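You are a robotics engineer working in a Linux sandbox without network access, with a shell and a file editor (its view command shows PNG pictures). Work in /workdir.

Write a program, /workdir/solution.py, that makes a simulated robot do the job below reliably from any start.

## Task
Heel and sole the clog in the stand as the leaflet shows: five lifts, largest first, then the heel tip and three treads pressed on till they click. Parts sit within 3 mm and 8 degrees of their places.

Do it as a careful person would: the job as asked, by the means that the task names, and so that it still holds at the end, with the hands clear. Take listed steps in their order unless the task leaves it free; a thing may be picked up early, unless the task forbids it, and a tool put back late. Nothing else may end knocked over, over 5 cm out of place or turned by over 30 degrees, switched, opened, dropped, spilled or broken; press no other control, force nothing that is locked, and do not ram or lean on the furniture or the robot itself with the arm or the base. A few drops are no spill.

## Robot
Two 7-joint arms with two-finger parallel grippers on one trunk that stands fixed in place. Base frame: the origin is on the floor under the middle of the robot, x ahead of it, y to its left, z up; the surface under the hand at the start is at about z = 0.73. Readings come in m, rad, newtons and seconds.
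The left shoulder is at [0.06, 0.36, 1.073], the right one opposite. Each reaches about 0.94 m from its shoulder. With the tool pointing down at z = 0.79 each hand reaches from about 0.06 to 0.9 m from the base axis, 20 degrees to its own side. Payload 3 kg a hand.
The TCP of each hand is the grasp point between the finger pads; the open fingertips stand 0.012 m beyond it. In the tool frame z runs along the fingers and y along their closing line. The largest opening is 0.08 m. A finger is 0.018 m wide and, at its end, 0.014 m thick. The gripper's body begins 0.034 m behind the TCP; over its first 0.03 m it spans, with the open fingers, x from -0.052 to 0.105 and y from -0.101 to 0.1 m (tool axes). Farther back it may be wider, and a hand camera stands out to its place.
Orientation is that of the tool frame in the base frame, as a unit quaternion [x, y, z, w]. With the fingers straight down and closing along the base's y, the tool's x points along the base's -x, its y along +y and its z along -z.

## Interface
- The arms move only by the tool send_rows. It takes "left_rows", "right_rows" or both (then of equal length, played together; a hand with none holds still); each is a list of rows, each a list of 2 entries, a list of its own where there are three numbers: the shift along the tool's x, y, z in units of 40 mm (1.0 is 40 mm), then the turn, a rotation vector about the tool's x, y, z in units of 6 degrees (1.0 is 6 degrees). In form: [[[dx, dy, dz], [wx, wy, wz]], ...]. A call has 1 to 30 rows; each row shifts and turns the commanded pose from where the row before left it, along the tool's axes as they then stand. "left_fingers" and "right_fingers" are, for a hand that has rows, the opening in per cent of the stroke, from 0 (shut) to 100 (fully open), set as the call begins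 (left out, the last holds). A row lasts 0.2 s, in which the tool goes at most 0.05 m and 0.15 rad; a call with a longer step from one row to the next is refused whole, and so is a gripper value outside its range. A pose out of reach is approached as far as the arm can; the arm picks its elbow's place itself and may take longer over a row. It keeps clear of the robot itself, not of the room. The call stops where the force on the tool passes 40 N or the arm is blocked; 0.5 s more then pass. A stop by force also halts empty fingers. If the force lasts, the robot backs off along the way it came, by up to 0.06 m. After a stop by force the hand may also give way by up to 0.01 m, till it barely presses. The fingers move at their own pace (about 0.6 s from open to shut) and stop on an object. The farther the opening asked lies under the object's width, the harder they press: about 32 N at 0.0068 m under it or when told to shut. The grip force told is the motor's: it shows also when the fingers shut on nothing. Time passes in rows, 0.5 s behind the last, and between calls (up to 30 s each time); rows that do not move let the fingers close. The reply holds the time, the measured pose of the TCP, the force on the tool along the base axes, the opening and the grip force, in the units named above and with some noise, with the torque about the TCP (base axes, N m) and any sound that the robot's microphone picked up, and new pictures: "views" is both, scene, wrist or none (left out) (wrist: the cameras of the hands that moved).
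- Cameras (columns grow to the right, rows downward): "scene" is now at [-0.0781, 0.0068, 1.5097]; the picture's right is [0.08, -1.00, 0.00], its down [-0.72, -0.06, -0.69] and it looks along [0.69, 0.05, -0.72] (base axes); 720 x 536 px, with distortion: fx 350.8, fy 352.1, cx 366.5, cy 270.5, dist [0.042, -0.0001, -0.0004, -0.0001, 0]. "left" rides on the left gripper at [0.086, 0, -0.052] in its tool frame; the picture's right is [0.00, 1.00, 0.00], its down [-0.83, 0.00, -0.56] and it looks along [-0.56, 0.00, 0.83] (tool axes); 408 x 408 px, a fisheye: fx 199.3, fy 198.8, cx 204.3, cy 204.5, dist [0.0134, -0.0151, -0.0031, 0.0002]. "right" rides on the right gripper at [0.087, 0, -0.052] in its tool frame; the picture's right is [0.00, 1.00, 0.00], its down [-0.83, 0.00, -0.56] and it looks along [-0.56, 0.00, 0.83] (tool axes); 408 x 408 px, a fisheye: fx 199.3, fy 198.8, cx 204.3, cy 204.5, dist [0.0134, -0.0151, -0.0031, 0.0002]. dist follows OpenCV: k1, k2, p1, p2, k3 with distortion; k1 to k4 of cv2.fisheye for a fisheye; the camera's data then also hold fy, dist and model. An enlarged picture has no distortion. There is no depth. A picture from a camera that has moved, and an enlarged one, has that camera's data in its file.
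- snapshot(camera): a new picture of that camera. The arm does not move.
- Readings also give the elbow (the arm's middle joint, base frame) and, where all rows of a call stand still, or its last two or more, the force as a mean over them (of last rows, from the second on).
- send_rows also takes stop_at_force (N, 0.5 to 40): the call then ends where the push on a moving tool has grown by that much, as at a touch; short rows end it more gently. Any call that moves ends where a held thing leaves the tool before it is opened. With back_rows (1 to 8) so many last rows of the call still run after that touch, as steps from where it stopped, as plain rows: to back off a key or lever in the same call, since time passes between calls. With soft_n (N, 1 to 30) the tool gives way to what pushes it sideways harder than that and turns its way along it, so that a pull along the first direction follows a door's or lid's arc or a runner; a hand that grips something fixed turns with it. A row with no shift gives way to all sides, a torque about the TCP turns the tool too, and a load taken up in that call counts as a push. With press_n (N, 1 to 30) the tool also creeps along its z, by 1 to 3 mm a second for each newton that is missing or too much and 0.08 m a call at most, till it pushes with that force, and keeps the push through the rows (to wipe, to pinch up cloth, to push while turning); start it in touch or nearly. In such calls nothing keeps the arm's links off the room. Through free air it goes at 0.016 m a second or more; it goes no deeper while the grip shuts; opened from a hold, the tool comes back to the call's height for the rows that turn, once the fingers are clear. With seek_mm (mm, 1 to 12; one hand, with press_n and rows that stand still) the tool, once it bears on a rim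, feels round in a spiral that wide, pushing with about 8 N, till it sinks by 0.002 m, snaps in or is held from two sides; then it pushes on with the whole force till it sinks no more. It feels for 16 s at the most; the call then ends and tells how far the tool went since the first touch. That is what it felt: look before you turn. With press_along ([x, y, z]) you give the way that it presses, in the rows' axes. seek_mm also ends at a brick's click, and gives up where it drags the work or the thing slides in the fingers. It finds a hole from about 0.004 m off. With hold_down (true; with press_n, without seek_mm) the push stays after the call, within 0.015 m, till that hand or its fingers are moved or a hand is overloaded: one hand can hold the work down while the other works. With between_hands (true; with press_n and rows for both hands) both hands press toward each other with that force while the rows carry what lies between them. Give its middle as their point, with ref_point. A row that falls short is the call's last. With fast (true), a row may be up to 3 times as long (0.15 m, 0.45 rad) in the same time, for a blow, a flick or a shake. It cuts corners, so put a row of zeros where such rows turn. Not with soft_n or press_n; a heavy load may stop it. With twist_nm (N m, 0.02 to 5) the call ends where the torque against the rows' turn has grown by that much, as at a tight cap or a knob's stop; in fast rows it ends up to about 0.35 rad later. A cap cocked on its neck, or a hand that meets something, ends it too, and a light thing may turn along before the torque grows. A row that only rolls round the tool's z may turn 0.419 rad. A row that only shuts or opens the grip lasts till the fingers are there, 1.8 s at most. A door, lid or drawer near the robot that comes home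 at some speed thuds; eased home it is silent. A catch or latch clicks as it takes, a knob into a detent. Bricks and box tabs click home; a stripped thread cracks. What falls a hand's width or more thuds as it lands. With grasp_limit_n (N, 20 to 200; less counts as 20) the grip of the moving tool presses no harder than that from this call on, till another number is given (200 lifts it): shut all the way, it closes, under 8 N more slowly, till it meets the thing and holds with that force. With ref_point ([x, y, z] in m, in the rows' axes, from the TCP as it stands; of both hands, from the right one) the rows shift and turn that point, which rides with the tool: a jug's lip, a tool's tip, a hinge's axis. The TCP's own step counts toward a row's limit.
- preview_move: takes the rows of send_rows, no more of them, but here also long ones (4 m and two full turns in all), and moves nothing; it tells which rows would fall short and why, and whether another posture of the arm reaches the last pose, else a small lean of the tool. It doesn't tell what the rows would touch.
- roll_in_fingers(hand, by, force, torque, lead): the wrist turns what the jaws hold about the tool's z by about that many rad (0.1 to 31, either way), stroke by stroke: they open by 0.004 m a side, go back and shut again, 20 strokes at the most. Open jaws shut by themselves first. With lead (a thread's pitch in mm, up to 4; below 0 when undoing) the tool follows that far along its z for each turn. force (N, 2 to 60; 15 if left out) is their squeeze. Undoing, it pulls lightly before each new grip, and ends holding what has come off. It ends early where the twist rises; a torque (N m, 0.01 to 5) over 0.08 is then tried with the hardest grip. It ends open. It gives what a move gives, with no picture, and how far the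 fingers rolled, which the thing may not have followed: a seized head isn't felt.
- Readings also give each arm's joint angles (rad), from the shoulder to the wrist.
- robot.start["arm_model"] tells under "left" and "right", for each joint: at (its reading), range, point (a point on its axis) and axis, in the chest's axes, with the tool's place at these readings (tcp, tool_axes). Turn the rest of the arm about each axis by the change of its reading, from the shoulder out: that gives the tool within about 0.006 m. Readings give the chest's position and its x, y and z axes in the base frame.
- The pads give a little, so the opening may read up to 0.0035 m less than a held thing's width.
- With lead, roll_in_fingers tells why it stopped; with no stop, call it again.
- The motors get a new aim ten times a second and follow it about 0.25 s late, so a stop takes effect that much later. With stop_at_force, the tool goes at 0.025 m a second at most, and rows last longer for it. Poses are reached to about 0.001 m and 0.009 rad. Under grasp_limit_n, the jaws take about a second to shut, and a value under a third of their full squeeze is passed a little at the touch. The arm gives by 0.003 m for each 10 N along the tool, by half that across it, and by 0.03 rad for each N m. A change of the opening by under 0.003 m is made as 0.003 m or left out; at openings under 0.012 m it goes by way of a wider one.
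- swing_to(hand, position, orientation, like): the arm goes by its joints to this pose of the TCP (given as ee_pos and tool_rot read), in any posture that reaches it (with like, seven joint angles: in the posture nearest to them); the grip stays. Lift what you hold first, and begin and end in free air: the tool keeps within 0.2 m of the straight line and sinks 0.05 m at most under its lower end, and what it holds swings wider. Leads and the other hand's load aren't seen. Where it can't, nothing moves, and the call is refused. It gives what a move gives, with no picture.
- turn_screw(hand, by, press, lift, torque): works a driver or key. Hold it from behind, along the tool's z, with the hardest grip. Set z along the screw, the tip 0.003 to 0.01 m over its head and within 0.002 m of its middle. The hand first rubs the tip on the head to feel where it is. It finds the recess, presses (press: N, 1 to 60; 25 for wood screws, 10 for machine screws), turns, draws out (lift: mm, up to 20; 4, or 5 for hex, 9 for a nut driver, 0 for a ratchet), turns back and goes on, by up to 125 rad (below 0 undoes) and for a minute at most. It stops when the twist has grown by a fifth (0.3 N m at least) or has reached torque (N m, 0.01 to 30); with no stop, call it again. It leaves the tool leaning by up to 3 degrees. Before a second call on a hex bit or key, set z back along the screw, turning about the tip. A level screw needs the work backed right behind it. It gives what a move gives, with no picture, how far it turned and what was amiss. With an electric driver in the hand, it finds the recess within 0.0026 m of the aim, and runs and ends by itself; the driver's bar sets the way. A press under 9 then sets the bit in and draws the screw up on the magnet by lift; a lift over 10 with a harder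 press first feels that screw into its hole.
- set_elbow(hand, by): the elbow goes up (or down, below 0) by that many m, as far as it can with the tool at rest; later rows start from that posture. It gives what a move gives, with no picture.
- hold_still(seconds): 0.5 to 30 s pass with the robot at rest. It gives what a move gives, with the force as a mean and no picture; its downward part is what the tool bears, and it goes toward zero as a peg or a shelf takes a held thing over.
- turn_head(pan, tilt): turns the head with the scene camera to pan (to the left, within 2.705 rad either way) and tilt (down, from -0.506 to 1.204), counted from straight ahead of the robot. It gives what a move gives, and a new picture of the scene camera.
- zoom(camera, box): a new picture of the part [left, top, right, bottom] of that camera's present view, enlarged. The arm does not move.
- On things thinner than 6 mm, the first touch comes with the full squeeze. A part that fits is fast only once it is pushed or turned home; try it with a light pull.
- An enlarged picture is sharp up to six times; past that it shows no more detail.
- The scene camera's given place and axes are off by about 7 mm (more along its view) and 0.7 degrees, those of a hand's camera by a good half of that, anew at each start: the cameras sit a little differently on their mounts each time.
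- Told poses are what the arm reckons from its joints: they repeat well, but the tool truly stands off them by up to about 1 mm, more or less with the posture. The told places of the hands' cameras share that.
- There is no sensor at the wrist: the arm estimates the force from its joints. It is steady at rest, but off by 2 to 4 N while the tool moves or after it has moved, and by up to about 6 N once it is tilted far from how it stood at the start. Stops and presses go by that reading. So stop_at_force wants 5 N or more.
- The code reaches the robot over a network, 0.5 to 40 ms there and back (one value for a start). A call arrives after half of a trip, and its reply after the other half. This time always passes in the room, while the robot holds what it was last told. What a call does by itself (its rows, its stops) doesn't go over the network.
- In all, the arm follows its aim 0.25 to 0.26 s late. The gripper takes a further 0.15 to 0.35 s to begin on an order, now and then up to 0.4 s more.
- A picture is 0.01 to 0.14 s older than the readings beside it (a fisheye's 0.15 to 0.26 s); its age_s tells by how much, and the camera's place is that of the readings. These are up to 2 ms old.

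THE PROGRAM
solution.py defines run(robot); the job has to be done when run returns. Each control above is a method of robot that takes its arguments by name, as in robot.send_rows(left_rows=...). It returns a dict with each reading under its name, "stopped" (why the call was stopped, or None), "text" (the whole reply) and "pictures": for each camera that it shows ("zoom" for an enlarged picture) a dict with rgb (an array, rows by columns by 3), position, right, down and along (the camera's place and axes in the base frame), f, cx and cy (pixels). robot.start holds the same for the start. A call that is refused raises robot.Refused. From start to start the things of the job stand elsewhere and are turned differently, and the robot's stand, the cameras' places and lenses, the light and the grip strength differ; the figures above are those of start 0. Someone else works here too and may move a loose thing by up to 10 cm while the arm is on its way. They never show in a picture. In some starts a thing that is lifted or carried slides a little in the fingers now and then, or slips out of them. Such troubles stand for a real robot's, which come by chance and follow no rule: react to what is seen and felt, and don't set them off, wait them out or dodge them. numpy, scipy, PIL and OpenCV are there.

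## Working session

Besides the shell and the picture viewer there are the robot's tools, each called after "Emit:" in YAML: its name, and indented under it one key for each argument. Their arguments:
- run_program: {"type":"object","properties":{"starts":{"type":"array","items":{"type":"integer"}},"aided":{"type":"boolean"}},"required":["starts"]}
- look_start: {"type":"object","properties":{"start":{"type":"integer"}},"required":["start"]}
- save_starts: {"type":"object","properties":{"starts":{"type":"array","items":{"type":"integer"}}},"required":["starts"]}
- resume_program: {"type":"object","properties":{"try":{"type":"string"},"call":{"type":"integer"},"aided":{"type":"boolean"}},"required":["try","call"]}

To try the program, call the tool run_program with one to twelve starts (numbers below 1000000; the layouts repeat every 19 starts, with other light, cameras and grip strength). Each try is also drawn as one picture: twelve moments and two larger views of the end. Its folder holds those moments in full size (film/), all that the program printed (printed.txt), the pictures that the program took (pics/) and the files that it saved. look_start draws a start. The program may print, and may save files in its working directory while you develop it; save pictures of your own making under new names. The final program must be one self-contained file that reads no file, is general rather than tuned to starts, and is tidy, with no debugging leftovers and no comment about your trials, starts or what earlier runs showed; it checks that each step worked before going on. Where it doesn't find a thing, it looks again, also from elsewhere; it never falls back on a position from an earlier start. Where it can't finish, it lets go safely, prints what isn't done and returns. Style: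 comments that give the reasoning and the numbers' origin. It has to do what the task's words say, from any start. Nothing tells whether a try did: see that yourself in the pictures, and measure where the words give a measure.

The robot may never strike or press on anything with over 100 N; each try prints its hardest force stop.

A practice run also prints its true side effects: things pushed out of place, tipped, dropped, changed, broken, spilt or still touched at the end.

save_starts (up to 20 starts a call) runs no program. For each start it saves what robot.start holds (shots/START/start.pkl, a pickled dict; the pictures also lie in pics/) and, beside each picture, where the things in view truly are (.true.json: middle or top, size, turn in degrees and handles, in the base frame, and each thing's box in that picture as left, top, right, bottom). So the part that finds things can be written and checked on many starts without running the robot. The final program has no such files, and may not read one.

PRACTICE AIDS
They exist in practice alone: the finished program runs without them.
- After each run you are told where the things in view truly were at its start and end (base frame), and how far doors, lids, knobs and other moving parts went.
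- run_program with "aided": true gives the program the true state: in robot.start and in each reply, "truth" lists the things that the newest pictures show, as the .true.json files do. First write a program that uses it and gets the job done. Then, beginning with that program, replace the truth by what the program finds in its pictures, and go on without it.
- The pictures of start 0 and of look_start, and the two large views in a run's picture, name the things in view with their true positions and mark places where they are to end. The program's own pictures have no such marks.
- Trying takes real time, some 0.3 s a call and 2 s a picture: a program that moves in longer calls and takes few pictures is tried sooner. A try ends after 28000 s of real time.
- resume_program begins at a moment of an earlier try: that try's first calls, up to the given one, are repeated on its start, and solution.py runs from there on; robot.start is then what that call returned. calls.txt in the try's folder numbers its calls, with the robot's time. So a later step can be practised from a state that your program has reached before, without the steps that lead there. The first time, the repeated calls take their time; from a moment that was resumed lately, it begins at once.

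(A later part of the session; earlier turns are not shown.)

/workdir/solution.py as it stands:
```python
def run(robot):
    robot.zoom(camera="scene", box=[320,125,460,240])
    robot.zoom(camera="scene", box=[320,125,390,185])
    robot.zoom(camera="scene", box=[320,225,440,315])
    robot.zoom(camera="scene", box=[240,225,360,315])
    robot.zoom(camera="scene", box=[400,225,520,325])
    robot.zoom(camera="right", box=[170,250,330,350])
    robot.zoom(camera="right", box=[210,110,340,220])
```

```bash
cd /workdir; python3 - <<'E'
import json,pickle
for s in range(11,19):
    T={}
    for c in ['scene','left','right']:
        for t in json.load(open(f'shots/{s}/pics/000_{c}.true.json'))['things']: T[t['name']]=t
    st=pickle.load(open(f'shots/{s}/start.pkl','rb'))
    print('---',s, st['left_ee_pos'], st['right_ee_pos'], st['head pan, tilt'])
    if 'unfinished wooden clog' in T: c=T['unfinished wooden clog']['centre']
    elif 'iron shoe stand' in T: c=T['iron shoe stand']['centre']
    else: c=[0,0]
    o=[]
    for n,t in T.items():
        if 'size' not in t: continue
        p=t['centre']
        if 'clog' in n or 'mat' in n or 'stand' in n: o.append('%s %s %.0f'%(n[:10],p,t['yaw']))
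        elif any(k in n for k in ('lift','tip','tread','plate')): o.append('%s (%d,%d) t%d'%(n.split()[0],(p[0]-c[0])*1000,(p[1]-c[1])*1000,t['tilt']))
        else: o.append('%s %s %s'%(n,p,t['size']))
    print('; '.join(o))
from PIL import Image
import numpy as np
ims=[]
for s in range(19):
    st=pickle.load(open(f'shots/{s}/start.pkl','rb'))
    ims.append(st['pictures']['scene']['rgb'][110:370,150:620])
ims.append(ims[0]*0)
Image.fromarray(np.vstack([np.hstack(ims[i*4:i*4+4]) for i in range(5)])).save('pics/all.png')
E
```

```text
--- 11 [0.6168, 0.2615, 1.1392] [0.4639, -0.2713, 1.1212] [-0.086, 0.85]
largest (791,28) t0; large (589,210) t9; medium (858,271) t0; small (796,-65) t0; smallest (680,168) t0; black (838,190) t0; ball (739,-400) t12; front (585,-320) t8; toe (450,-156) t0
--- 12 [0.6567, 0.2176, 1.089] [0.6091, -0.2218, 1.043] [-0.061, 0.834]
largest (166,195) t0; large (-38,309) t0; medium (-24,219) t0; small (86,179) t0; smallest (102,273) t0; black (117,-63) t0; ball (-80,-339) t11; front (-127,-144) t0; toe (-42,-254) t0; unfinished [0.625, -0.02, 0.792] -90; finished w [0.752, -0.245, 0.778] -90; iron shoe  [0.625, -0.02, 0.774] -90; teal work  [0.68, -0.02, 0.733] -90
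--- 13 [0.5583, 0.1962, 1.083] [0.5428, -0.3392, 1.0367] [-0.154, 0.866]
largest (123,195) t0; large (158,286) t0; medium (-5,351) t0; small (89,-7) t0; smallest (-7,219) t0; black (104,-70) t0; ball (-96,-195) t7; front (-68,-264) t0; toe (-30,-360) t0; finished w [0.702, -0.295, 0.778] -90; unfinished [0.575, -0.07, 0.792] -90; iron shoe  [0.575, -0.07, 0.774] -90; teal work  [0.63, -0.07, 0.733] -90
--- 14 [0.586, 0.3575, 1.0343] [0.6378, -0.1991, 1.0542] [-0.04, 0.852]
largest (85,192) t0; large (96,333) t0; medium (-17,189) t0; small (104,108) t0; smallest (-3,372) t11; black (166,5) t0; ball (-41,-201) t0; front (-6,-275) t0; toe (23,-194) t0; finished w [0.702, -0.245, 0.778] -90; unfinished [0.575, -0.02, 0.792] -90; iron shoe  [0.575, -0.02, 0.774] -90; clog leafl [0.896, -0.143, 0.863] -88; teal work  [0.63, -0.02, 0.733] -90
--- 15 [0.5794, 0.2717, 1.1028] [0.5958, -0.3089, 1.0697] [-0.077, 0.878]
largest (87,208) t0; large (-70,334) t0; medium (-84,143) t10; small (120,78) t0; smallest (135,324) t0; black (158,-31) t0; ball (-170,-101) t0; front (-89,-347) t8; toe (26,-248) t0; finished w [0.702, -0.295, 0.778] -90; unfinished [0.575, -0.07, 0.792] -90; iron shoe  [0.575, -0.07, 0.774] -90; teal work  [0.63, -0.07, 0.733] -90; clog leafl [0.885, -0.125, 0.863] -90
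--- 16 [0.5982, 0.2767, 1.0621] [0.5573, -0.2572, 1.0839] [-0.031, 0.848]
largest (144,222) t0; large (36,277) t0; medium (-84,298) t8; small (130,120) t0; smallest (156,331) t0; black (175,-14) t0; ball (-116,-185) t0; front (-57,-372) t8; toe (46,-412) t0; finished w [0.702, -0.245, 0.778] -90; unfinished [0.575, -0.02, 0.792] -90; iron shoe  [0.575, -0.02, 0.774] -90; teal work  [0.63, -0.02, 0.733] -90
--- 17 [0.5096, 0.386, 1.0934] [0.5488, -0.157, 1.1061] [0.194, 0.843]
largest (163,200) t0; large (-83,210) t8; medium (-89,19) t9; small (91,82) t0; smallest (55,274) t0; black (117,-62) t0; ball (-147,-160) t0; front (-16,-187) t0; toe (48,-175) t0; unfinished [0.625, 0.08, 0.792] -90; finished w [0.752, -0.145, 0.778] -90; iron shoe  [0.625, 0.08, 0.774] -90
--- 18 [0.5977, 0.1604, 1.047] [0.4624, -0.2713, 1.0385] [-0.176, 0.88]
largest (85,193) t0; large (-16,344) t0; medium (-26,211) t0; small (91,20) t0; smallest (198,237) t10; black (168,-11) t0; ball (-42,-188) t0; front (-14,-382) t7; toe (-162,-255) t0; unfinished [0.575, -0.07, 0.792] -90; iron shoe  [0.575, -0.07, 0.774] -90; finished w [0.702, -0.295, 0.778] -90; teal work  [0.63, -0.07, 0.733] -90
```

View /workdir/pics/all.png

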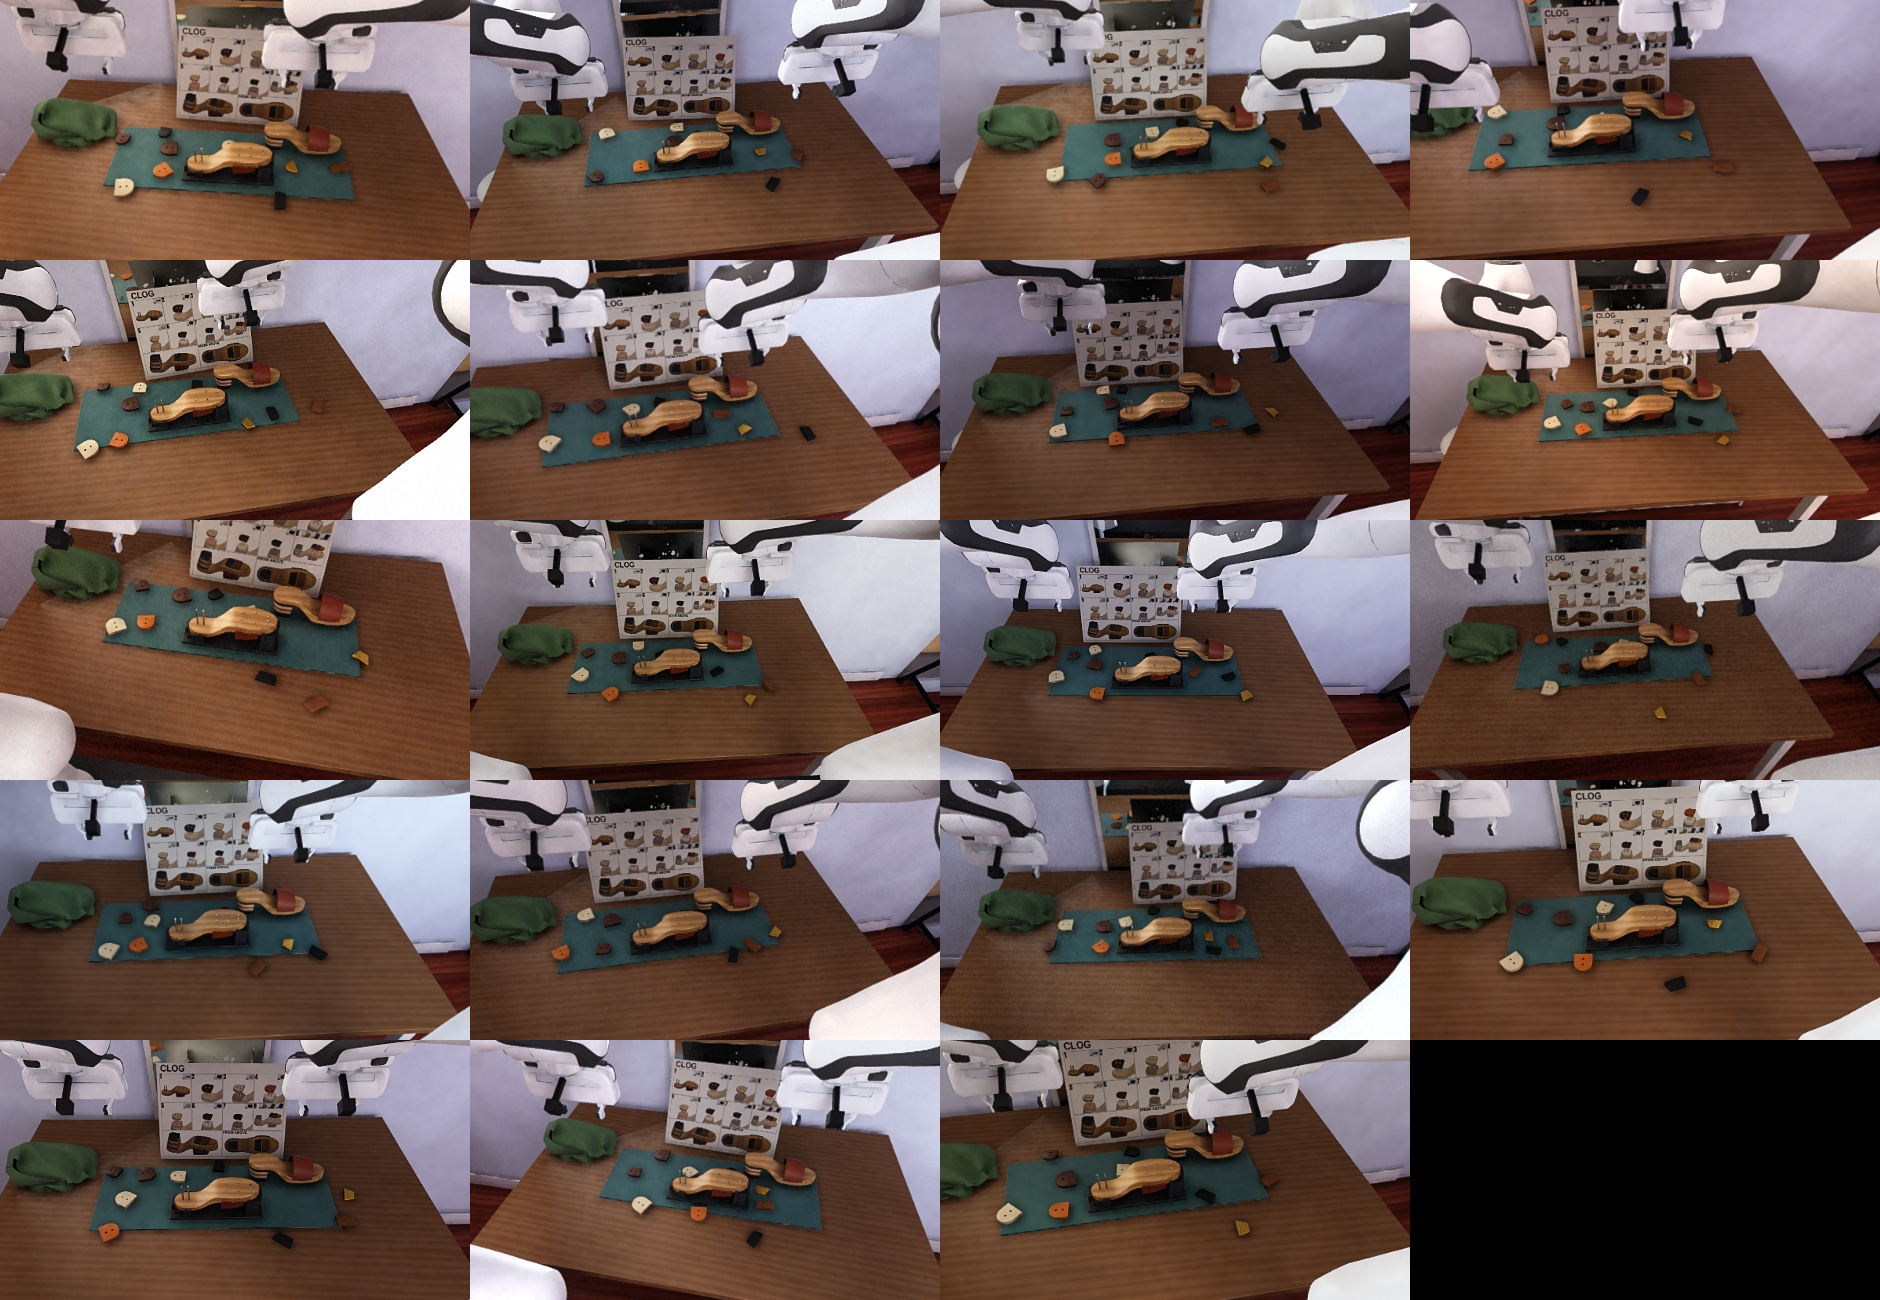

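```bash
mkdir -p /workdir/dev; cd /workdir; cat > dev/base.py <<'E'
import numpy as np, cv2, pickle
from scipy.spatial.transform import Rotation as Rot

def down(yaw_deg, lean_deg=0.0):
    """tool pointing down; yaw = direction of the tool's x (camera side) in base frame"""
    a=np.radians(yaw_deg)
    x=np.array([np.cos(a),np.sin(a),0.]); z=np.array([0,0,-1.]); y=np.cross(z,x)
    return np.c_[x,y,z]@Rot.from_rotvec([0,np.radians(lean_deg),0]).as_matrix()

class Arm:
    def __init__(s,robot,side):
        s.r=robot; s.side=side; s.last=robot.start; s.log=[]
    def upd(s,r): s.last=r; return r
    @property
    def p(s): return np.array(s.last[s.side+'_ee_pos'],float)
    @property
    def R(s): return Rot.from_quat(s.last[s.side+'_tool_rot']).as_matrix()
    def rows(s,p,R,step=0.04,ang=0.13):
        p0,R0=s.p,s.R
        rv=Rot.from_matrix(R0.T@R).as_rotvec()
        n=int(max(1,np.ceil(np.linalg.norm(p-p0)/step),np.ceil(np.linalg.norm(rv)/ang)))
        out=[];Rk=R0
        for k in range(n):
            out.append([list(map(float,Rk.T@(p-p0)/n/0.04)),list(map(float,np.degrees(rv)/n/6))])
            Rk=Rk@Rot.from_rotvec(rv/n).as_matrix()
        return out
    def send(s,rows,fingers=None,**kw):
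        a={s.side+'_rows':rows}
        if fingers is not None: a[s.side+'_fingers']=fingers
        return s.upd(s.r.send_rows(**a,**kw))
    def go(s,p,R=None,step=0.04,**kw):
        p=np.array(p,float); R=s.R if R is None else R
        r=s.send(s.rows(p,R,step),**kw)
        return r
    def err(s,p,R):
        return np.round((s.p-p)*1000,2), np.round(np.degrees(Rot.from_matrix(s.R@R.T).as_rotvec()),2)
E
cat > dev/e1.py <<'E'
def run(robot):
    L=Arm(robot,'left'); R=Arm(robot,'right')
    R.go([0.35,-0.45,1.05],down(180))
    robot.zoom(camera='scene',box=[320,125,460,240])
    for yaw,p in [(180,[0.66,0.11,0.90]),(90,[0.625,0.09,0.87]),(90,[0.625,-0.03,0.87]),(180,[0.64,-0.03,0.87]),(270,[0.625,0.10,0.87])]:
        if yaw==270: L.go(L.p,down(180))
        r=L.go(p,down(yaw),views='wrist'); print(L.err(p,down(yaw)), r['left_joint angles'])
        robot.zoom(camera='left',box=[104,130,304,330])
    print(r['text'])
    L.go([0.6,0.2,0.9],down(180))
    L.go([0.6,0.2,0.9],down(90),views='scene')
    robot.zoom(camera='scene',box=[200,150,400,300])
    R.go([0.6,-0.15,0.86],down(270))
    robot.snapshot(camera='right')
E
cat dev/base.py dev/e1.py > solution.py
```

```text
(no output)
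```

Emit:
run_program:
  starts: [0]
  aided: true

```text
start 0: the program ran to its end; ended at 27 s after 18 calls; force stops 0; side effects: none; picture: runs/004_start0/film.png
truly, at the start (base frame, m): largest heel lift middle [0.71, 0.223, 0.741], turned -82.0 degrees; large heel lift middle [0.543, 0.323, 0.74], turned 98.0 degrees; medium heel lift middle [0.611, 0.227, 0.741], turned -51.0 degrees; small heel lift middle [0.733, 0.031, 0.741], turned -156.0 degrees; smallest heel lift middle [0.741, 0.381, 0.741], turned -8.0 degrees; black heel tip middle [0.783, 0.25, 0.741], turned -10.0 degrees; ball tread middle [0.529, -0.12, 0.738], turned 88.0 degrees; front tread middle [0.665, -0.302, 0.741], turned -161.0 degrees; toe plate middle [0.657, -0.158, 0.741], turned 101.0 degrees; unfinished wooden clog middle [0.625, 0.03, 0.792], turned -90.0 degrees; iron shoe stand middle [0.625, 0.03, 0.774], turned -90.0 degrees; finished wooden clog middle [0.752, -0.195, 0.778], turned -90.0 degrees; teal work mat middle [0.68, 0.03, 0.733], turned -90.0 degrees
truly, at the end (base frame, m): largest heel lift middle [0.71, 0.223, 0.741], turned -82.0 degrees; large heel lift middle [0.543, 0.323, 0.74], turned 98.0 degrees; medium heel lift middle [0.611, 0.227, 0.741], turned -51.0 degrees; small heel lift middle [0.733, 0.031, 0.741], turned -156.0 degrees; smallest heel lift middle [0.741, 0.381, 0.741], turned -8.0 degrees; black heel tip middle [0.783, 0.25, 0.741], turned -10.0 degrees; ball tread middle [0.529, -0.12, 0.738], turned 88.0 degrees; front tread middle [0.665, -0.302, 0.741], turned -161.0 degrees; toe plate middle [0.657, -0.158, 0.741], turned 101.0 degrees; unfinished wooden clog middle [0.625, 0.03, 0.792], turned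 -90.0 degrees; finished wooden clog middle [0.752, -0.195, 0.778], turned -90.0 degrees; iron shoe stand middle [0.625, 0.03, 0.774], turned -90.0 degrees; teal work mat middle [0.68, 0.03, 0.733], turned -90.0 degrees; clog leaflet middle [0.96, 0.01, 0.863], turned -93.0 degrees; green shorts middle [0.796, 0.562, 0.763], its own corners (two of the hem, then the upper outer ends) [[0.751, 0.573, 0.731], [0.759, 0.444, 0.731], [0.864, 0.444, 0.736], [0.889, 0.593, 0.732]], the middle of its top edge [0.816, 0.487, 0.731], 18% lying open
(array([-0.6,  1.4,  0.4]), array([ 0.  ,  0.  , -0.11])) [0.22, 0.511, 0.19, 1.82, -0.126, 0.822, 0.469]
(array([ 0.5, -0.5, -0.3]), array([-0.08,  0.08,  0.08])) [0.016, 0.553, 0.457, 1.911, -0.342, 0.756, -0.902]
(array([-0.2, -0.8,  0.2]), array([0.08, 0.08, 0.16])) [0.23, 0.716, 0.447, 1.63, -0.375, 0.883, -0.745]
(array([0.4, 0. , 0.3]), array([0., 0., 0.])) [0.464, 0.7, 0.152, 1.581, -0.129, 0.871, 0.665]
(array([-0.3,  0.2, -0.2]), array([-0.08, -0.24,  0.65])) [0.588, 0.49, -0.162, 1.948, 0.119, 0.707, 1.936]
time: 17.6
left_ee_pos: [0.6247, 0.1002, 0.8698]
left_tool_rot: [0.711, -0.703, 0.002, -0.001]
left_ft_force: [0.3, -1.7, -1.4]
left_ft_torque: [0.07, -0.01, 0.17]
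left_grip_width: 0.08
left_grasp_force: 0.1
left_joint angles: [0.588, 0.49, -0.162, 1.948, 0.119, 0.707, 1.936]
left_elbow: [0.251, 0.2491, 1.3129]
right_ee_pos: [0.3498, -0.4498, 1.0502]
right_tool_rot: [0.0, 1.0, 0.0, -0.001]
right_ft_force: [-1.0, 1.3, -1.6]
right_ft_torque: [0.11, -0.07, -0.4]
right_grip_width: 0.08
right_grasp_force: 0.0
right_joint angles: [0.007, -0.815, -0.293, 2.812, -0.236, 1.134, -0.096]
right_elbow: [-0.1151, -0.385, 1.3471]
left joints allow a turn about the tool's z of: [6.283, -0.698]
chest position: [0.0001, 0.0, 1.073]
chest axes: [[1.0, 0.0, 0.0], [0.0, 1.0, 0.0], [0.0, 0.0, 1.0]]
head pan, tilt: [0.079, 0.803]
```

```bash
cd /workdir; ls runs/004_start0/pics; cat > dev/mont.py <<'E'
import sys,glob
from PIL import Image, ImageDraw
def mont(files,out,cols=4,size=408):
    ims=[Image.open(f).convert('RGB') for f in files]
    rows=(len(ims)+cols-1)//cols
    W=Image.new('RGB',(cols*size,rows*size))
    for i,(im,f) in enumerate(zip(ims,files)):
        s=size/max(im.size); im=im.resize((int(im.size[0]*s),int(im.size[1]*s)),Image.LANCZOS)
        ImageDraw.Draw(im).text((2,2),f.split('/')[-1][:-4],fill=(255,255,0))
        W.paste(im,((i%cols)*size,(i//cols)*size))
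    W.save(out)
if __name__=='__main__':
    mont(sys.argv[3:],'/workdir/pics/m.png',int(sys.argv[1]),int(sys.argv[2]))
E
python3 dev/mont.py 4 408 $(ls runs/004_start0/pics/*.png | grep -v /000_ | sed -n 2,20p)
```

```text
000_left.json
000_left.png
000_right.json
000_right.png
000_scene.json
000_scene.png
002_zoom.json
002_zoom.png
003_left.json
003_left.png
005_zoom.json
005_zoom.png
006_left.json
006_left.png
007_zoom.json
007_zoom.png
008_left.json
008_left.png
009_zoom.json
009_zoom.png
011_left.json
011_left.png
012_zoom.json
012_zoom.png
014_left.json
014_left.png
016_zoom.json
016_zoom.png
018_scene.json
018_scene.png
019_zoom.json
019_zoom.png
021_right.json
021_right.png
```

View /workdir/pics/m.png

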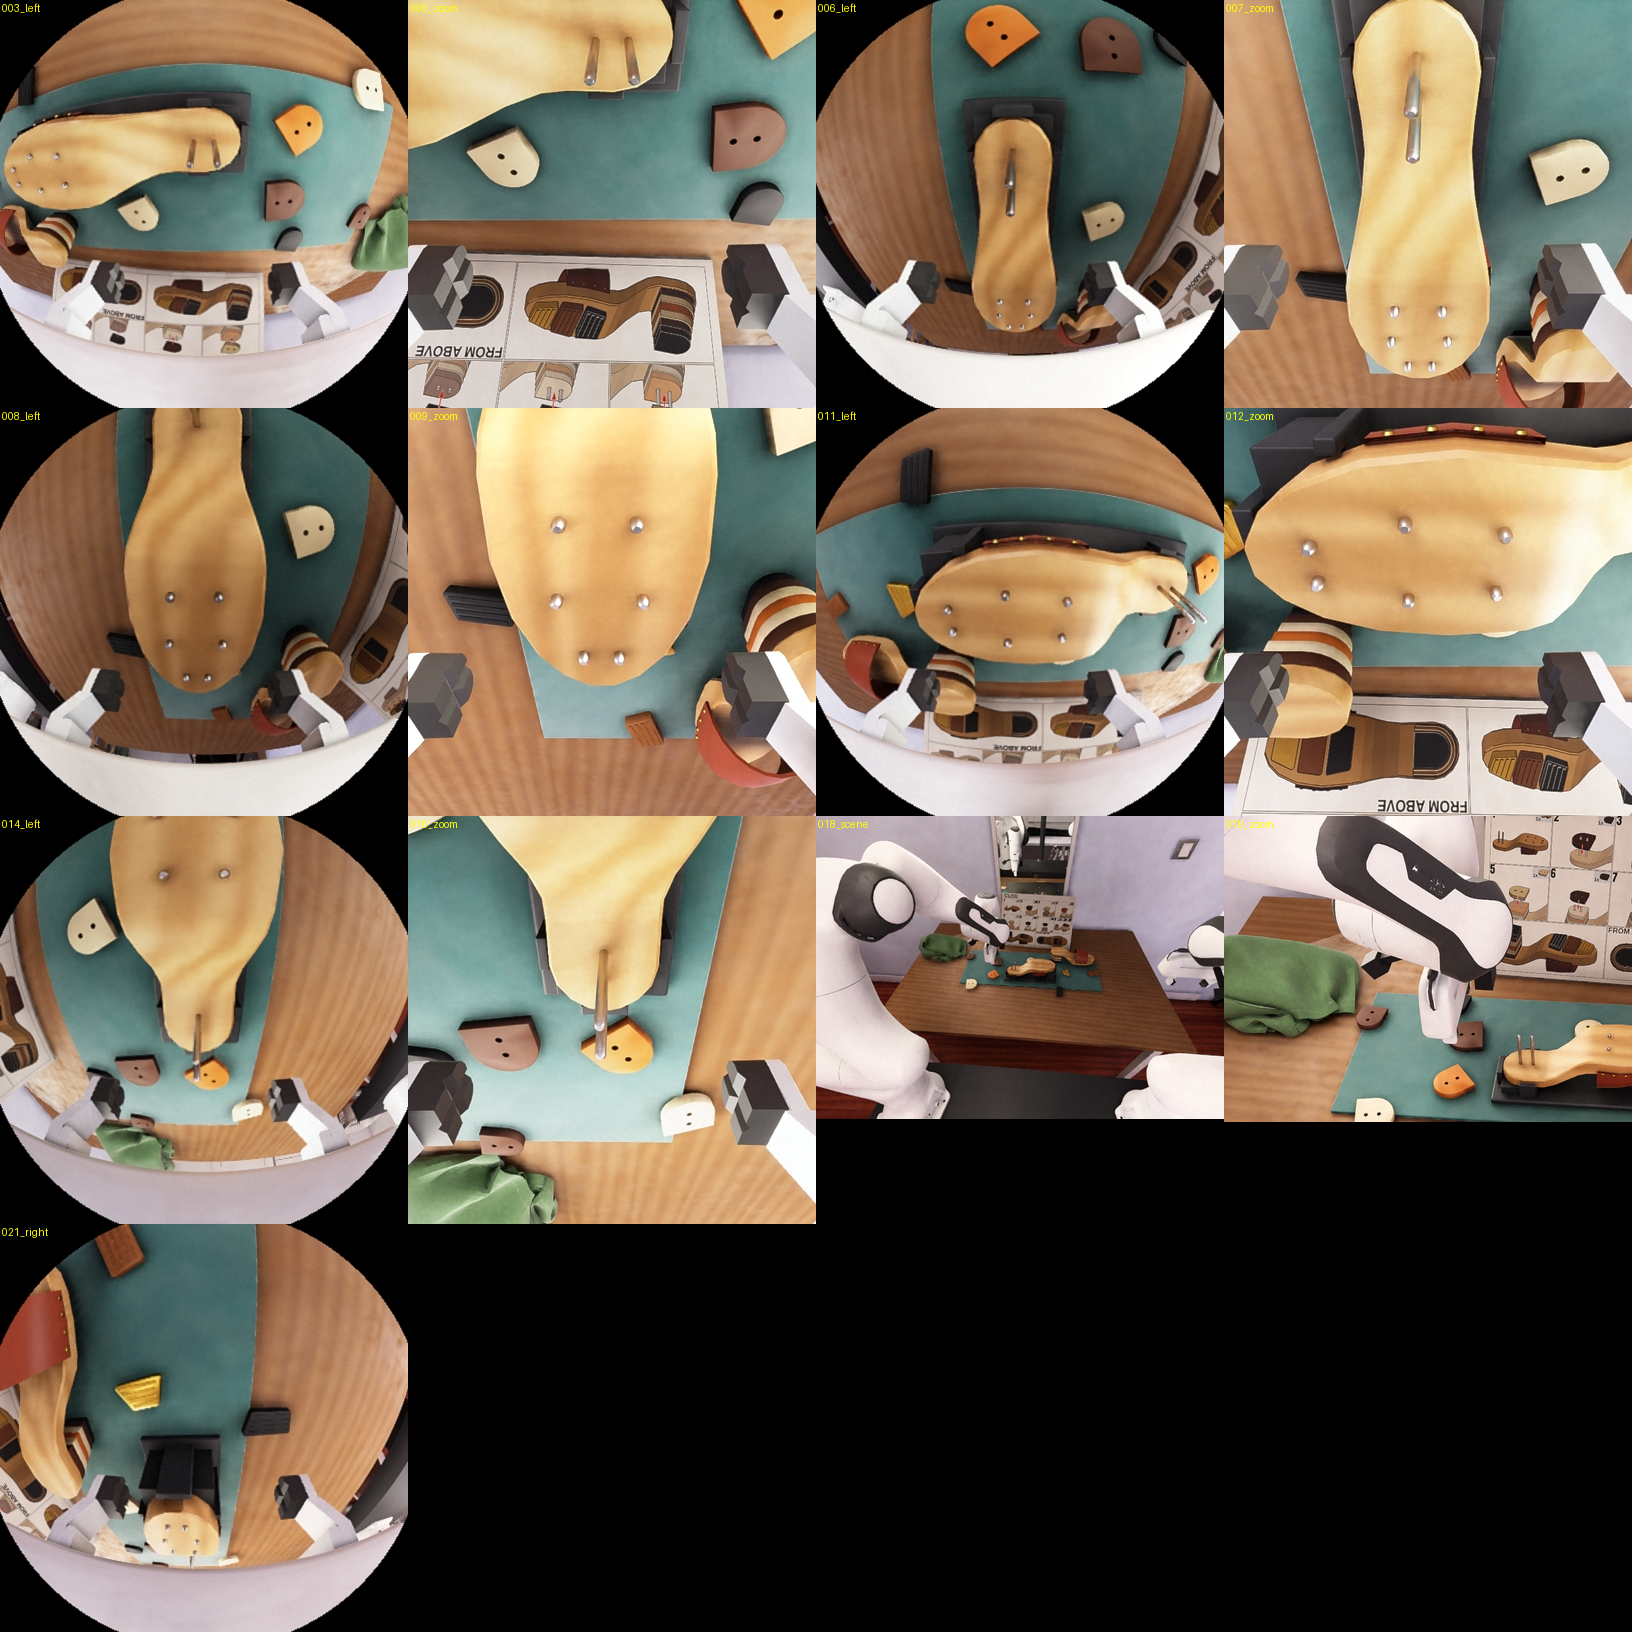

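```bash
cd /workdir; cat >> dev/base.py <<'E'

def project(pic,P):
    P=np.atleast_2d(P)-np.asarray(pic['position'])
    c=P@np.array([pic['right'],pic['down'],pic['along']]).T
    fx=pic['f']; fy=pic.get('fy',fx); m=pic.get('model')
    if m=='fisheye':
        r=np.hypot(c[:,0],c[:,1])+1e-12; t=np.arctan2(r,c[:,2]); k=pic['dist']
        td=t*(1+k[0]*t**2+k[1]*t**4+k[2]*t**6+k[3]*t**8)
        x,y=c[:,0]*td/r,c[:,1]*td/r
    else:
        x,y=c[:,0]/c[:,2],c[:,1]/c[:,2]
        if m=='radial':
            k1,k2,p1,p2,k3=pic['dist']; r2=x*x+y*y; g=1+k1*r2+k2*r2**2+k3*r2**3
            x,y=x*g+2*p1*x*y+p2*(r2+2*x*x),y*g+p1*(r2+2*y*y)+2*p2*x*y
    return np.c_[pic['cx']+fx*x,pic['cy']+fy*y]
def wristcam(arm):
    p0=arm.r.start['pictures'][arm.side]; s=arm.r.start
    R0=Rot.from_quat(s[arm.side+'_tool_rot']).as_matrix(); t0=np.array(s[arm.side+'_ee_pos'])
    c=dict(p0); M=arm.R@R0.T
    for k in ('right','down','along'): c[k]=M@p0[k]
    c['position']=arm.p+M@(p0['position']-t0)
    return c
def zoom_on(arm,P,rad):
    c=wristcam(arm); u=project(c,P)[0]; h=max(34,c['f']*rad/np.linalg.norm(np.array(P)-c['position']))
    return arm.r.zoom(camera=arm.side,box=[int(u[0]-h),int(u[1]-h),int(u[0]-h)+int(2*h),int(u[1]-h)+int(2*h)])
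E
cat > dev/e2.py <<'E'
def run(robot):
    L=Arm(robot,'left'); R=Arm(robot,'right')
    T={t['name']:t for t in robot.start['truth']}
    R.go([0.35,-0.45,1.05],down(180))
    def visit(A,n):
        c=np.array(T[n]['centre']); 
        A.go([c[0]+0.04,c[1],0.90],down(180)); A.go([c[0]+0.04,c[1],0.82 if n!='small heel lift' else 0.84],down(180))
        zoom_on(A,c,0.042); A.go([c[0]+0.04,c[1],0.90],down(180))
    for n in ['largest heel lift','large heel lift','medium heel lift','small heel lift','smallest heel lift','black heel tip']: visit(L,n)
    L.go([0.55,0.15,1.0],down(180))
    for n in ['ball tread','front tread','toe plate']: visit(R,n)
    R.go([0.55,-0.2,1.0],down(270)); R.go([0.55,-0.06,1.0],down(270,-56))
    print(wristcam(R)['position'],wristcam(R)['along'])
    for yaw in (180,90,270):
        L.go([0.55,0.2,0.9],down(180)); L.go([0.55,0.2,0.9],down(yaw))
        print(L.p,L.R)
        zoom_on(R,L.p+[0,0,0.06],0.13); zoom_on(R,L.p+[0,0,0.02],0.06)
    L.send([[[0,0,0],[0,0,0]]]*5,fingers=40)
    robot.zoom(camera='left',box=[140,230,270,360])
E
cat dev/base.py dev/e2.py > solution.py
```

```text
(no output)
```

Emit:
run_program:
  starts: [0]
  aided: true

```text
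start 0: the program ran to its end; ended at 62 s after 54 calls; force stops 0; side effects: none; picture: runs/005_start0/film.png
truly, at the start (base frame, m): largest heel lift middle [0.71, 0.223, 0.741], turned -82.0 degrees; large heel lift middle [0.543, 0.323, 0.74], turned 98.0 degrees; medium heel lift middle [0.611, 0.227, 0.741], turned -51.0 degrees; small heel lift middle [0.733, 0.031, 0.741], turned -156.0 degrees; smallest heel lift middle [0.741, 0.381, 0.741], turned -8.0 degrees; black heel tip middle [0.783, 0.25, 0.741], turned -10.0 degrees; ball tread middle [0.529, -0.12, 0.738], turned 88.0 degrees; front tread middle [0.665, -0.302, 0.741], turned -161.0 degrees; toe plate middle [0.657, -0.158, 0.741], turned 101.0 degrees; unfinished wooden clog middle [0.625, 0.03, 0.792], turned -90.0 degrees; iron shoe stand middle [0.625, 0.03, 0.774], turned -90.0 degrees; finished wooden clog middle [0.752, -0.195, 0.778], turned -90.0 degrees; teal work mat middle [0.68, 0.03, 0.733], turned -90.0 degrees
truly, at the end (base frame, m): largest heel lift middle [0.71, 0.223, 0.741], turned -82.0 degrees; large heel lift middle [0.543, 0.323, 0.74], turned 98.0 degrees; medium heel lift middle [0.611, 0.227, 0.741], turned -51.0 degrees; small heel lift middle [0.733, 0.031, 0.741], turned -156.0 degrees; smallest heel lift middle [0.741, 0.381, 0.741], turned -8.0 degrees; black heel tip middle [0.783, 0.25, 0.741], turned -10.0 degrees; ball tread middle [0.529, -0.12, 0.738], turned 88.0 degrees; front tread middle [0.665, -0.302, 0.741], turned -161.0 degrees; toe plate middle [0.657, -0.158, 0.741], turned 101.0 degrees; unfinished wooden clog middle [0.625, 0.03, 0.792], turned -90.0 degrees; iron shoe stand middle [0.625, 0.03, 0.774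], turned -90.0 degrees; teal work mat middle [0.68, 0.03, 0.733], turned -90.0 degrees; finished wooden clog middle [0.752, -0.195, 0.778], turned -90.0 degrees; clog leaflet middle [0.96, 0.01, 0.863], turned -93.0 degrees
[ 0.55107456 -0.15158583  0.95797127] [0.00178804 1.00001074 0.00294722]
[0.5488 0.1999 0.8993] [[-9.99990e-01 -3.99998e-03 -1.99999e-03]
 [-3.99998e-03  9.99992e-01 -3.99998e-06]
 [ 1.99999e-03  3.99998e-06 -9.99998e-01]]
[0.5498 0.2009 0.9005] [[ 0.00848937  0.99996299 -0.00139639]
 [ 0.99995499 -0.00848337  0.00424919]
 [ 0.00423718 -0.0014324  -0.99999   ]]
[0.5504 0.1986 0.9003] [[-2.82884300e-03 -9.99995999e-01 -4.00119236e-06]
 [-9.99991998e-01  2.82884300e-03 -2.82884300e-03]
 [ 2.82884300e-03 -4.00119236e-06 -9.99995999e-01]]
```

```bash
cd /workdir; python3 dev/mont.py 4 408 $(ls runs/005_start0/pics/*.png | grep -v /000_ )
```

```text
(no output)
```

View /workdir/pics/m.png

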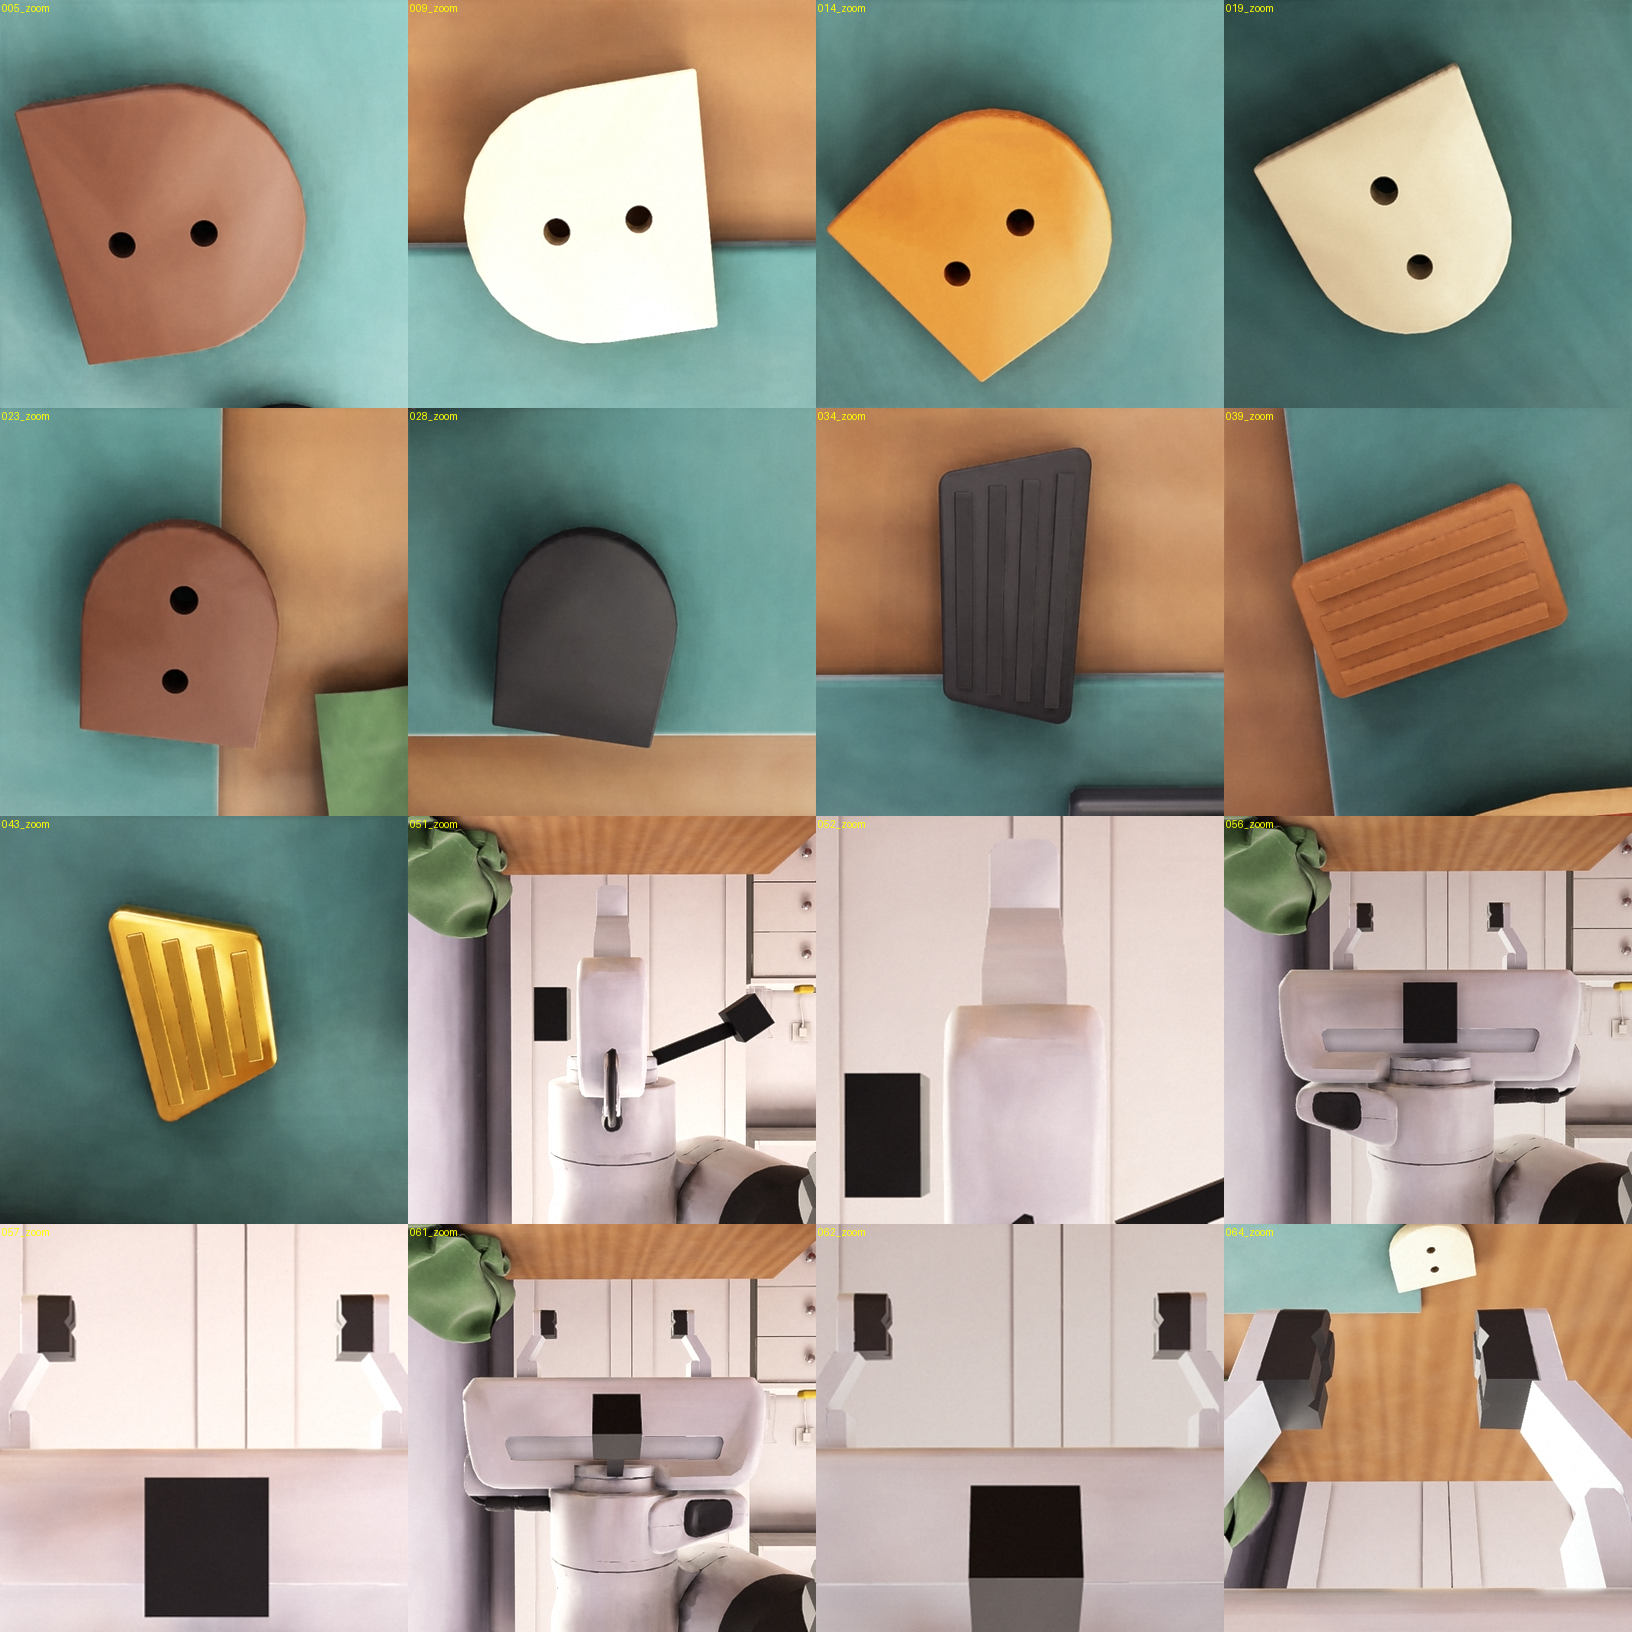

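```bash
cd /workdir; cat > dev/e3.py <<'E'
import json
def run(robot):
    L=Arm(robot,'left'); R=Arm(robot,'right')
    T={t['name']:t for t in robot.start['truth']}
    R.go([0.35,-0.45,1.05],down(180))
    out=[]
    def shot(A,n,c,yaw,back,z,rad,lean=0):
        x=down(yaw)[:,0]; p=np.array([c[0],c[1],z])+x*back
        A.go(p,down(yaw,lean)); A.send([[[0,0,0],[0,0,0]]]*2)
        r=zoom_on(A,c,rad); out.append((n,A.side,r['pictures']['zoom'],A.p,A.R))
    def visit(A,n):
        c=np.array(T[n]['centre']); 
        for yaw,back,z in ((180,-0.06,0.85),(180,0.01,0.85),(110,0.0,0.85),(250,0.0,0.85)):
            if yaw==250: A.go(A.p,down(180))
            shot(A,n,c,yaw,back,z,0.042)
        A.go(A.p+[0,0,0.04],down(180))
    L.go([0.6,0.25,0.9],down(180))
    for n in ['largest heel lift','medium heel lift','black heel tip']: visit(L,n)
    for yaw in (90,135,180,225,270):
        shot(L,'pins',[0.625,0.115,0.805],yaw,0.0,0.87,0.05)
        shot(L,'pins',[0.625,0.115,0.805],yaw,0.03,0.855,0.045)
    for yaw in (270,225,180,135,90):
        shot(L,'studs',[0.625,-0.04,0.803],yaw,0.0,0.86,0.055)
        shot(L,'clog',[0.625,0.03,0.79],yaw,-0.07,0.96,0.15)
    L.go(L.p,down(180)); L.go([0.45,0.4,1.0],down(180))
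    R.go([0.55,-0.2,0.9],down(180))
    for n in ['ball tread','front tread','toe plate']: visit(R,n)
    for yaw in (270,225,180,135,90):
        shot(R,'studs',[0.625,-0.04,0.803],yaw,0.0,0.86,0.055)
    pickle.dump(out,open('geo.pkl','wb'))
E
cat dev/base.py dev/e3.py > solution.py
python3 - <<'E'
import json,numpy as np
def bp(f,uv,y):
    p=json.load(open(f)); d=np.array(p['along'])+(uv[0]-p['cx'])/p['f']*np.array(p['right'])+(uv[1]-p['cy'])/p['f']*np.array(p['down'])
    o=np.array(p['position']); return o+d*(y-o[1])/d[1]
f='runs/005_start0/pics/051_zoom.json'
for n,uv,y in [('tip',(612-408,885-816),.2-.054),('hand l',(579-408,960-816),.1),('hand r',(645-408,960-816),.1),('box l',(534-408,987-816),.182),('box r',(567-408,1041-816),.182),('cam lo',(754-408,993-816),.185),('cam out',(774-408,1021-816),.185),('cam in',(720-408,1014-816),.185),('wrist l',(549-408,1080-816),.2),('wrist r',(675-408,1080-816),.2)]:
    print(n,((bp(f,uv,y)-[.5488,.2,.8993])*1000).round(1))
f='runs/005_start0/pics/056_zoom.json'
for n,uv,y in [('tip',(1372-1224,903-816),.2-.009),('tip',(1490-1224,903-816),.2-.009),('hand l',(1292-1224,970-816),.18),('hand l',(1279-1224,985-816),.18),('hand r',(1580-1224,985-816),.18),('box l',(1403-1224,983-816),.148),('box r',(1457-1224,1042-816),.148),('fing',(1334-1224,965-816),.19),('knob',(1296-1224,1090-816),.15)]:
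    print(n,((bp(f,uv,y)-[.5498,.2009,.9005])*1000).round(1))
E
```

```text
tip [  0.2 -54.  -21.6]
hand l [  16.9 -100.    28.4]
hand r [ -16.2 -100.    28.4]
box l [ 51.8 -18.   36.5]
box r [ 29.8 -18.   72.4]
cam lo [-95.3 -15.   40.1]
cam out [-108.8  -15.    58.9]
cam in [-72.6 -15.   54.3]
wrist l [ 43.9   0.  100.6]
wrist r [-44.5   0.  100.4]
tip [ 39.3  -9.9 -20.3]
tip [-41.   -9.9 -20.4]
hand l [ 90.9 -20.9  26.4]
hand l [ 99.5 -20.9  36.3]
hand r [-99.1 -20.9  36. ]
box l [ 16.  -52.9  37.1]
box r [-16.3 -52.9  72.2]
fing [ 65.  -10.9  22. ]
knob [ 80.3 -50.9 101.3]
```

Emit:
run_program:
  starts: [0]
  aided: true

```text
start 0: the program crashed; ended at 84 s after 80 calls; force stops 0; side effects: none; picture: runs/006_start0/film.png
truly, at the start (base frame, m): largest heel lift middle [0.71, 0.223, 0.741], turned -82.0 degrees; large heel lift middle [0.543, 0.323, 0.74], turned 98.0 degrees; medium heel lift middle [0.611, 0.227, 0.741], turned -51.0 degrees; small heel lift middle [0.733, 0.031, 0.741], turned -156.0 degrees; smallest heel lift middle [0.741, 0.381, 0.741], turned -8.0 degrees; black heel tip middle [0.783, 0.25, 0.741], turned -10.0 degrees; ball tread middle [0.529, -0.12, 0.738], turned 88.0 degrees; front tread middle [0.665, -0.302, 0.741], turned -161.0 degrees; toe plate middle [0.657, -0.158, 0.741], turned 101.0 degrees; unfinished wooden clog middle [0.625, 0.03, 0.792], turned -90.0 degrees; iron shoe stand middle [0.625, 0.03, 0.774], turned -90.0 degrees; finished wooden clog middle [0.752, -0.195, 0.778], turned -90.0 degrees; teal work mat middle [0.68, 0.03, 0.733], turned -90.0 degrees
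truly, at the end (base frame, m): largest heel lift middle [0.71, 0.223, 0.741], turned -82.0 degrees; large heel lift middle [0.543, 0.323, 0.74], turned 98.0 degrees; medium heel lift middle [0.611, 0.227, 0.741], turned -51.0 degrees; small heel lift middle [0.733, 0.031, 0.741], turned -156.0 degrees; smallest heel lift middle [0.741, 0.381, 0.741], turned -8.0 degrees; black heel tip middle [0.783, 0.25, 0.741], turned -10.0 degrees; ball tread middle [0.529, -0.12, 0.738], turned 88.0 degrees; front tread middle [0.665, -0.302, 0.741], turned -161.0 degrees; toe plate middle [0.657, -0.158, 0.741], turned 101.0 degrees; unfinished wooden clog middle [0.625, 0.03, 0.792], turned -90.0 degrees; iron shoe stand middle [0.625, 0.03, 0.774], turned -90.0 degrees; teal work mat middle [0.68, 0.03, 0.733], turned -90.0 degrees; clog leaflet middle [0.96, 0.01, 0.863], turned -93.0 degrees; finished wooden clog middle [0.752, -0.195, 0.778], turned -90.0 degrees
Traceback (most recent call last):
  File "solution.py", line 85, in run
    shot(L,'clog',[0.625,0.03,0.79],yaw,-0.07,0.96,0.15)
    ~~~~^^^^^^^^^^^^^^^^^^^^^^^^^^^^^^^^^^^^^^^^^^^^^^^^
  File "solution.py", line 71, in shot
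    r=zoom_on(A,c,rad); out.append((n,A.side,r['pictures']['zoom'],A.p,A.R))
  File "solution.py", line 61, in zoom_on
    return arm.r.zoom(camera=arm.side,box=[int(u[0]-h),int(u[1]-h),int(u[0]-h)+int(2*h),int(u[1]-h)+int(2*h)])
           ~~~~~~~~~~^^^^^^^^^^^^^^^^^^^^^^^^^^^^^^^^^^^^^^^^^^^^^^^^^^^^^^^^^^^^^^^^^^^^^^^^^^^^^^^^^^^^^^^^^
Refused: -34 is not a number from 0 to 408
```

```bash
cd /workdir; python3 - <<'E'
s=open('dev/base.py').read()
s=s.replace("    return arm.r.zoom(camera=arm.side,box=[int(u[0]-h)","    h=min(h,200); u=np.clip(u,h+1,407-h)\n    return arm.r.zoom(camera=arm.side,box=[int(u[0]-h)")
open('dev/base.py','w').write(s)
E
cat dev/base.py dev/e3.py > solution.py
```

```text
(no output)
```

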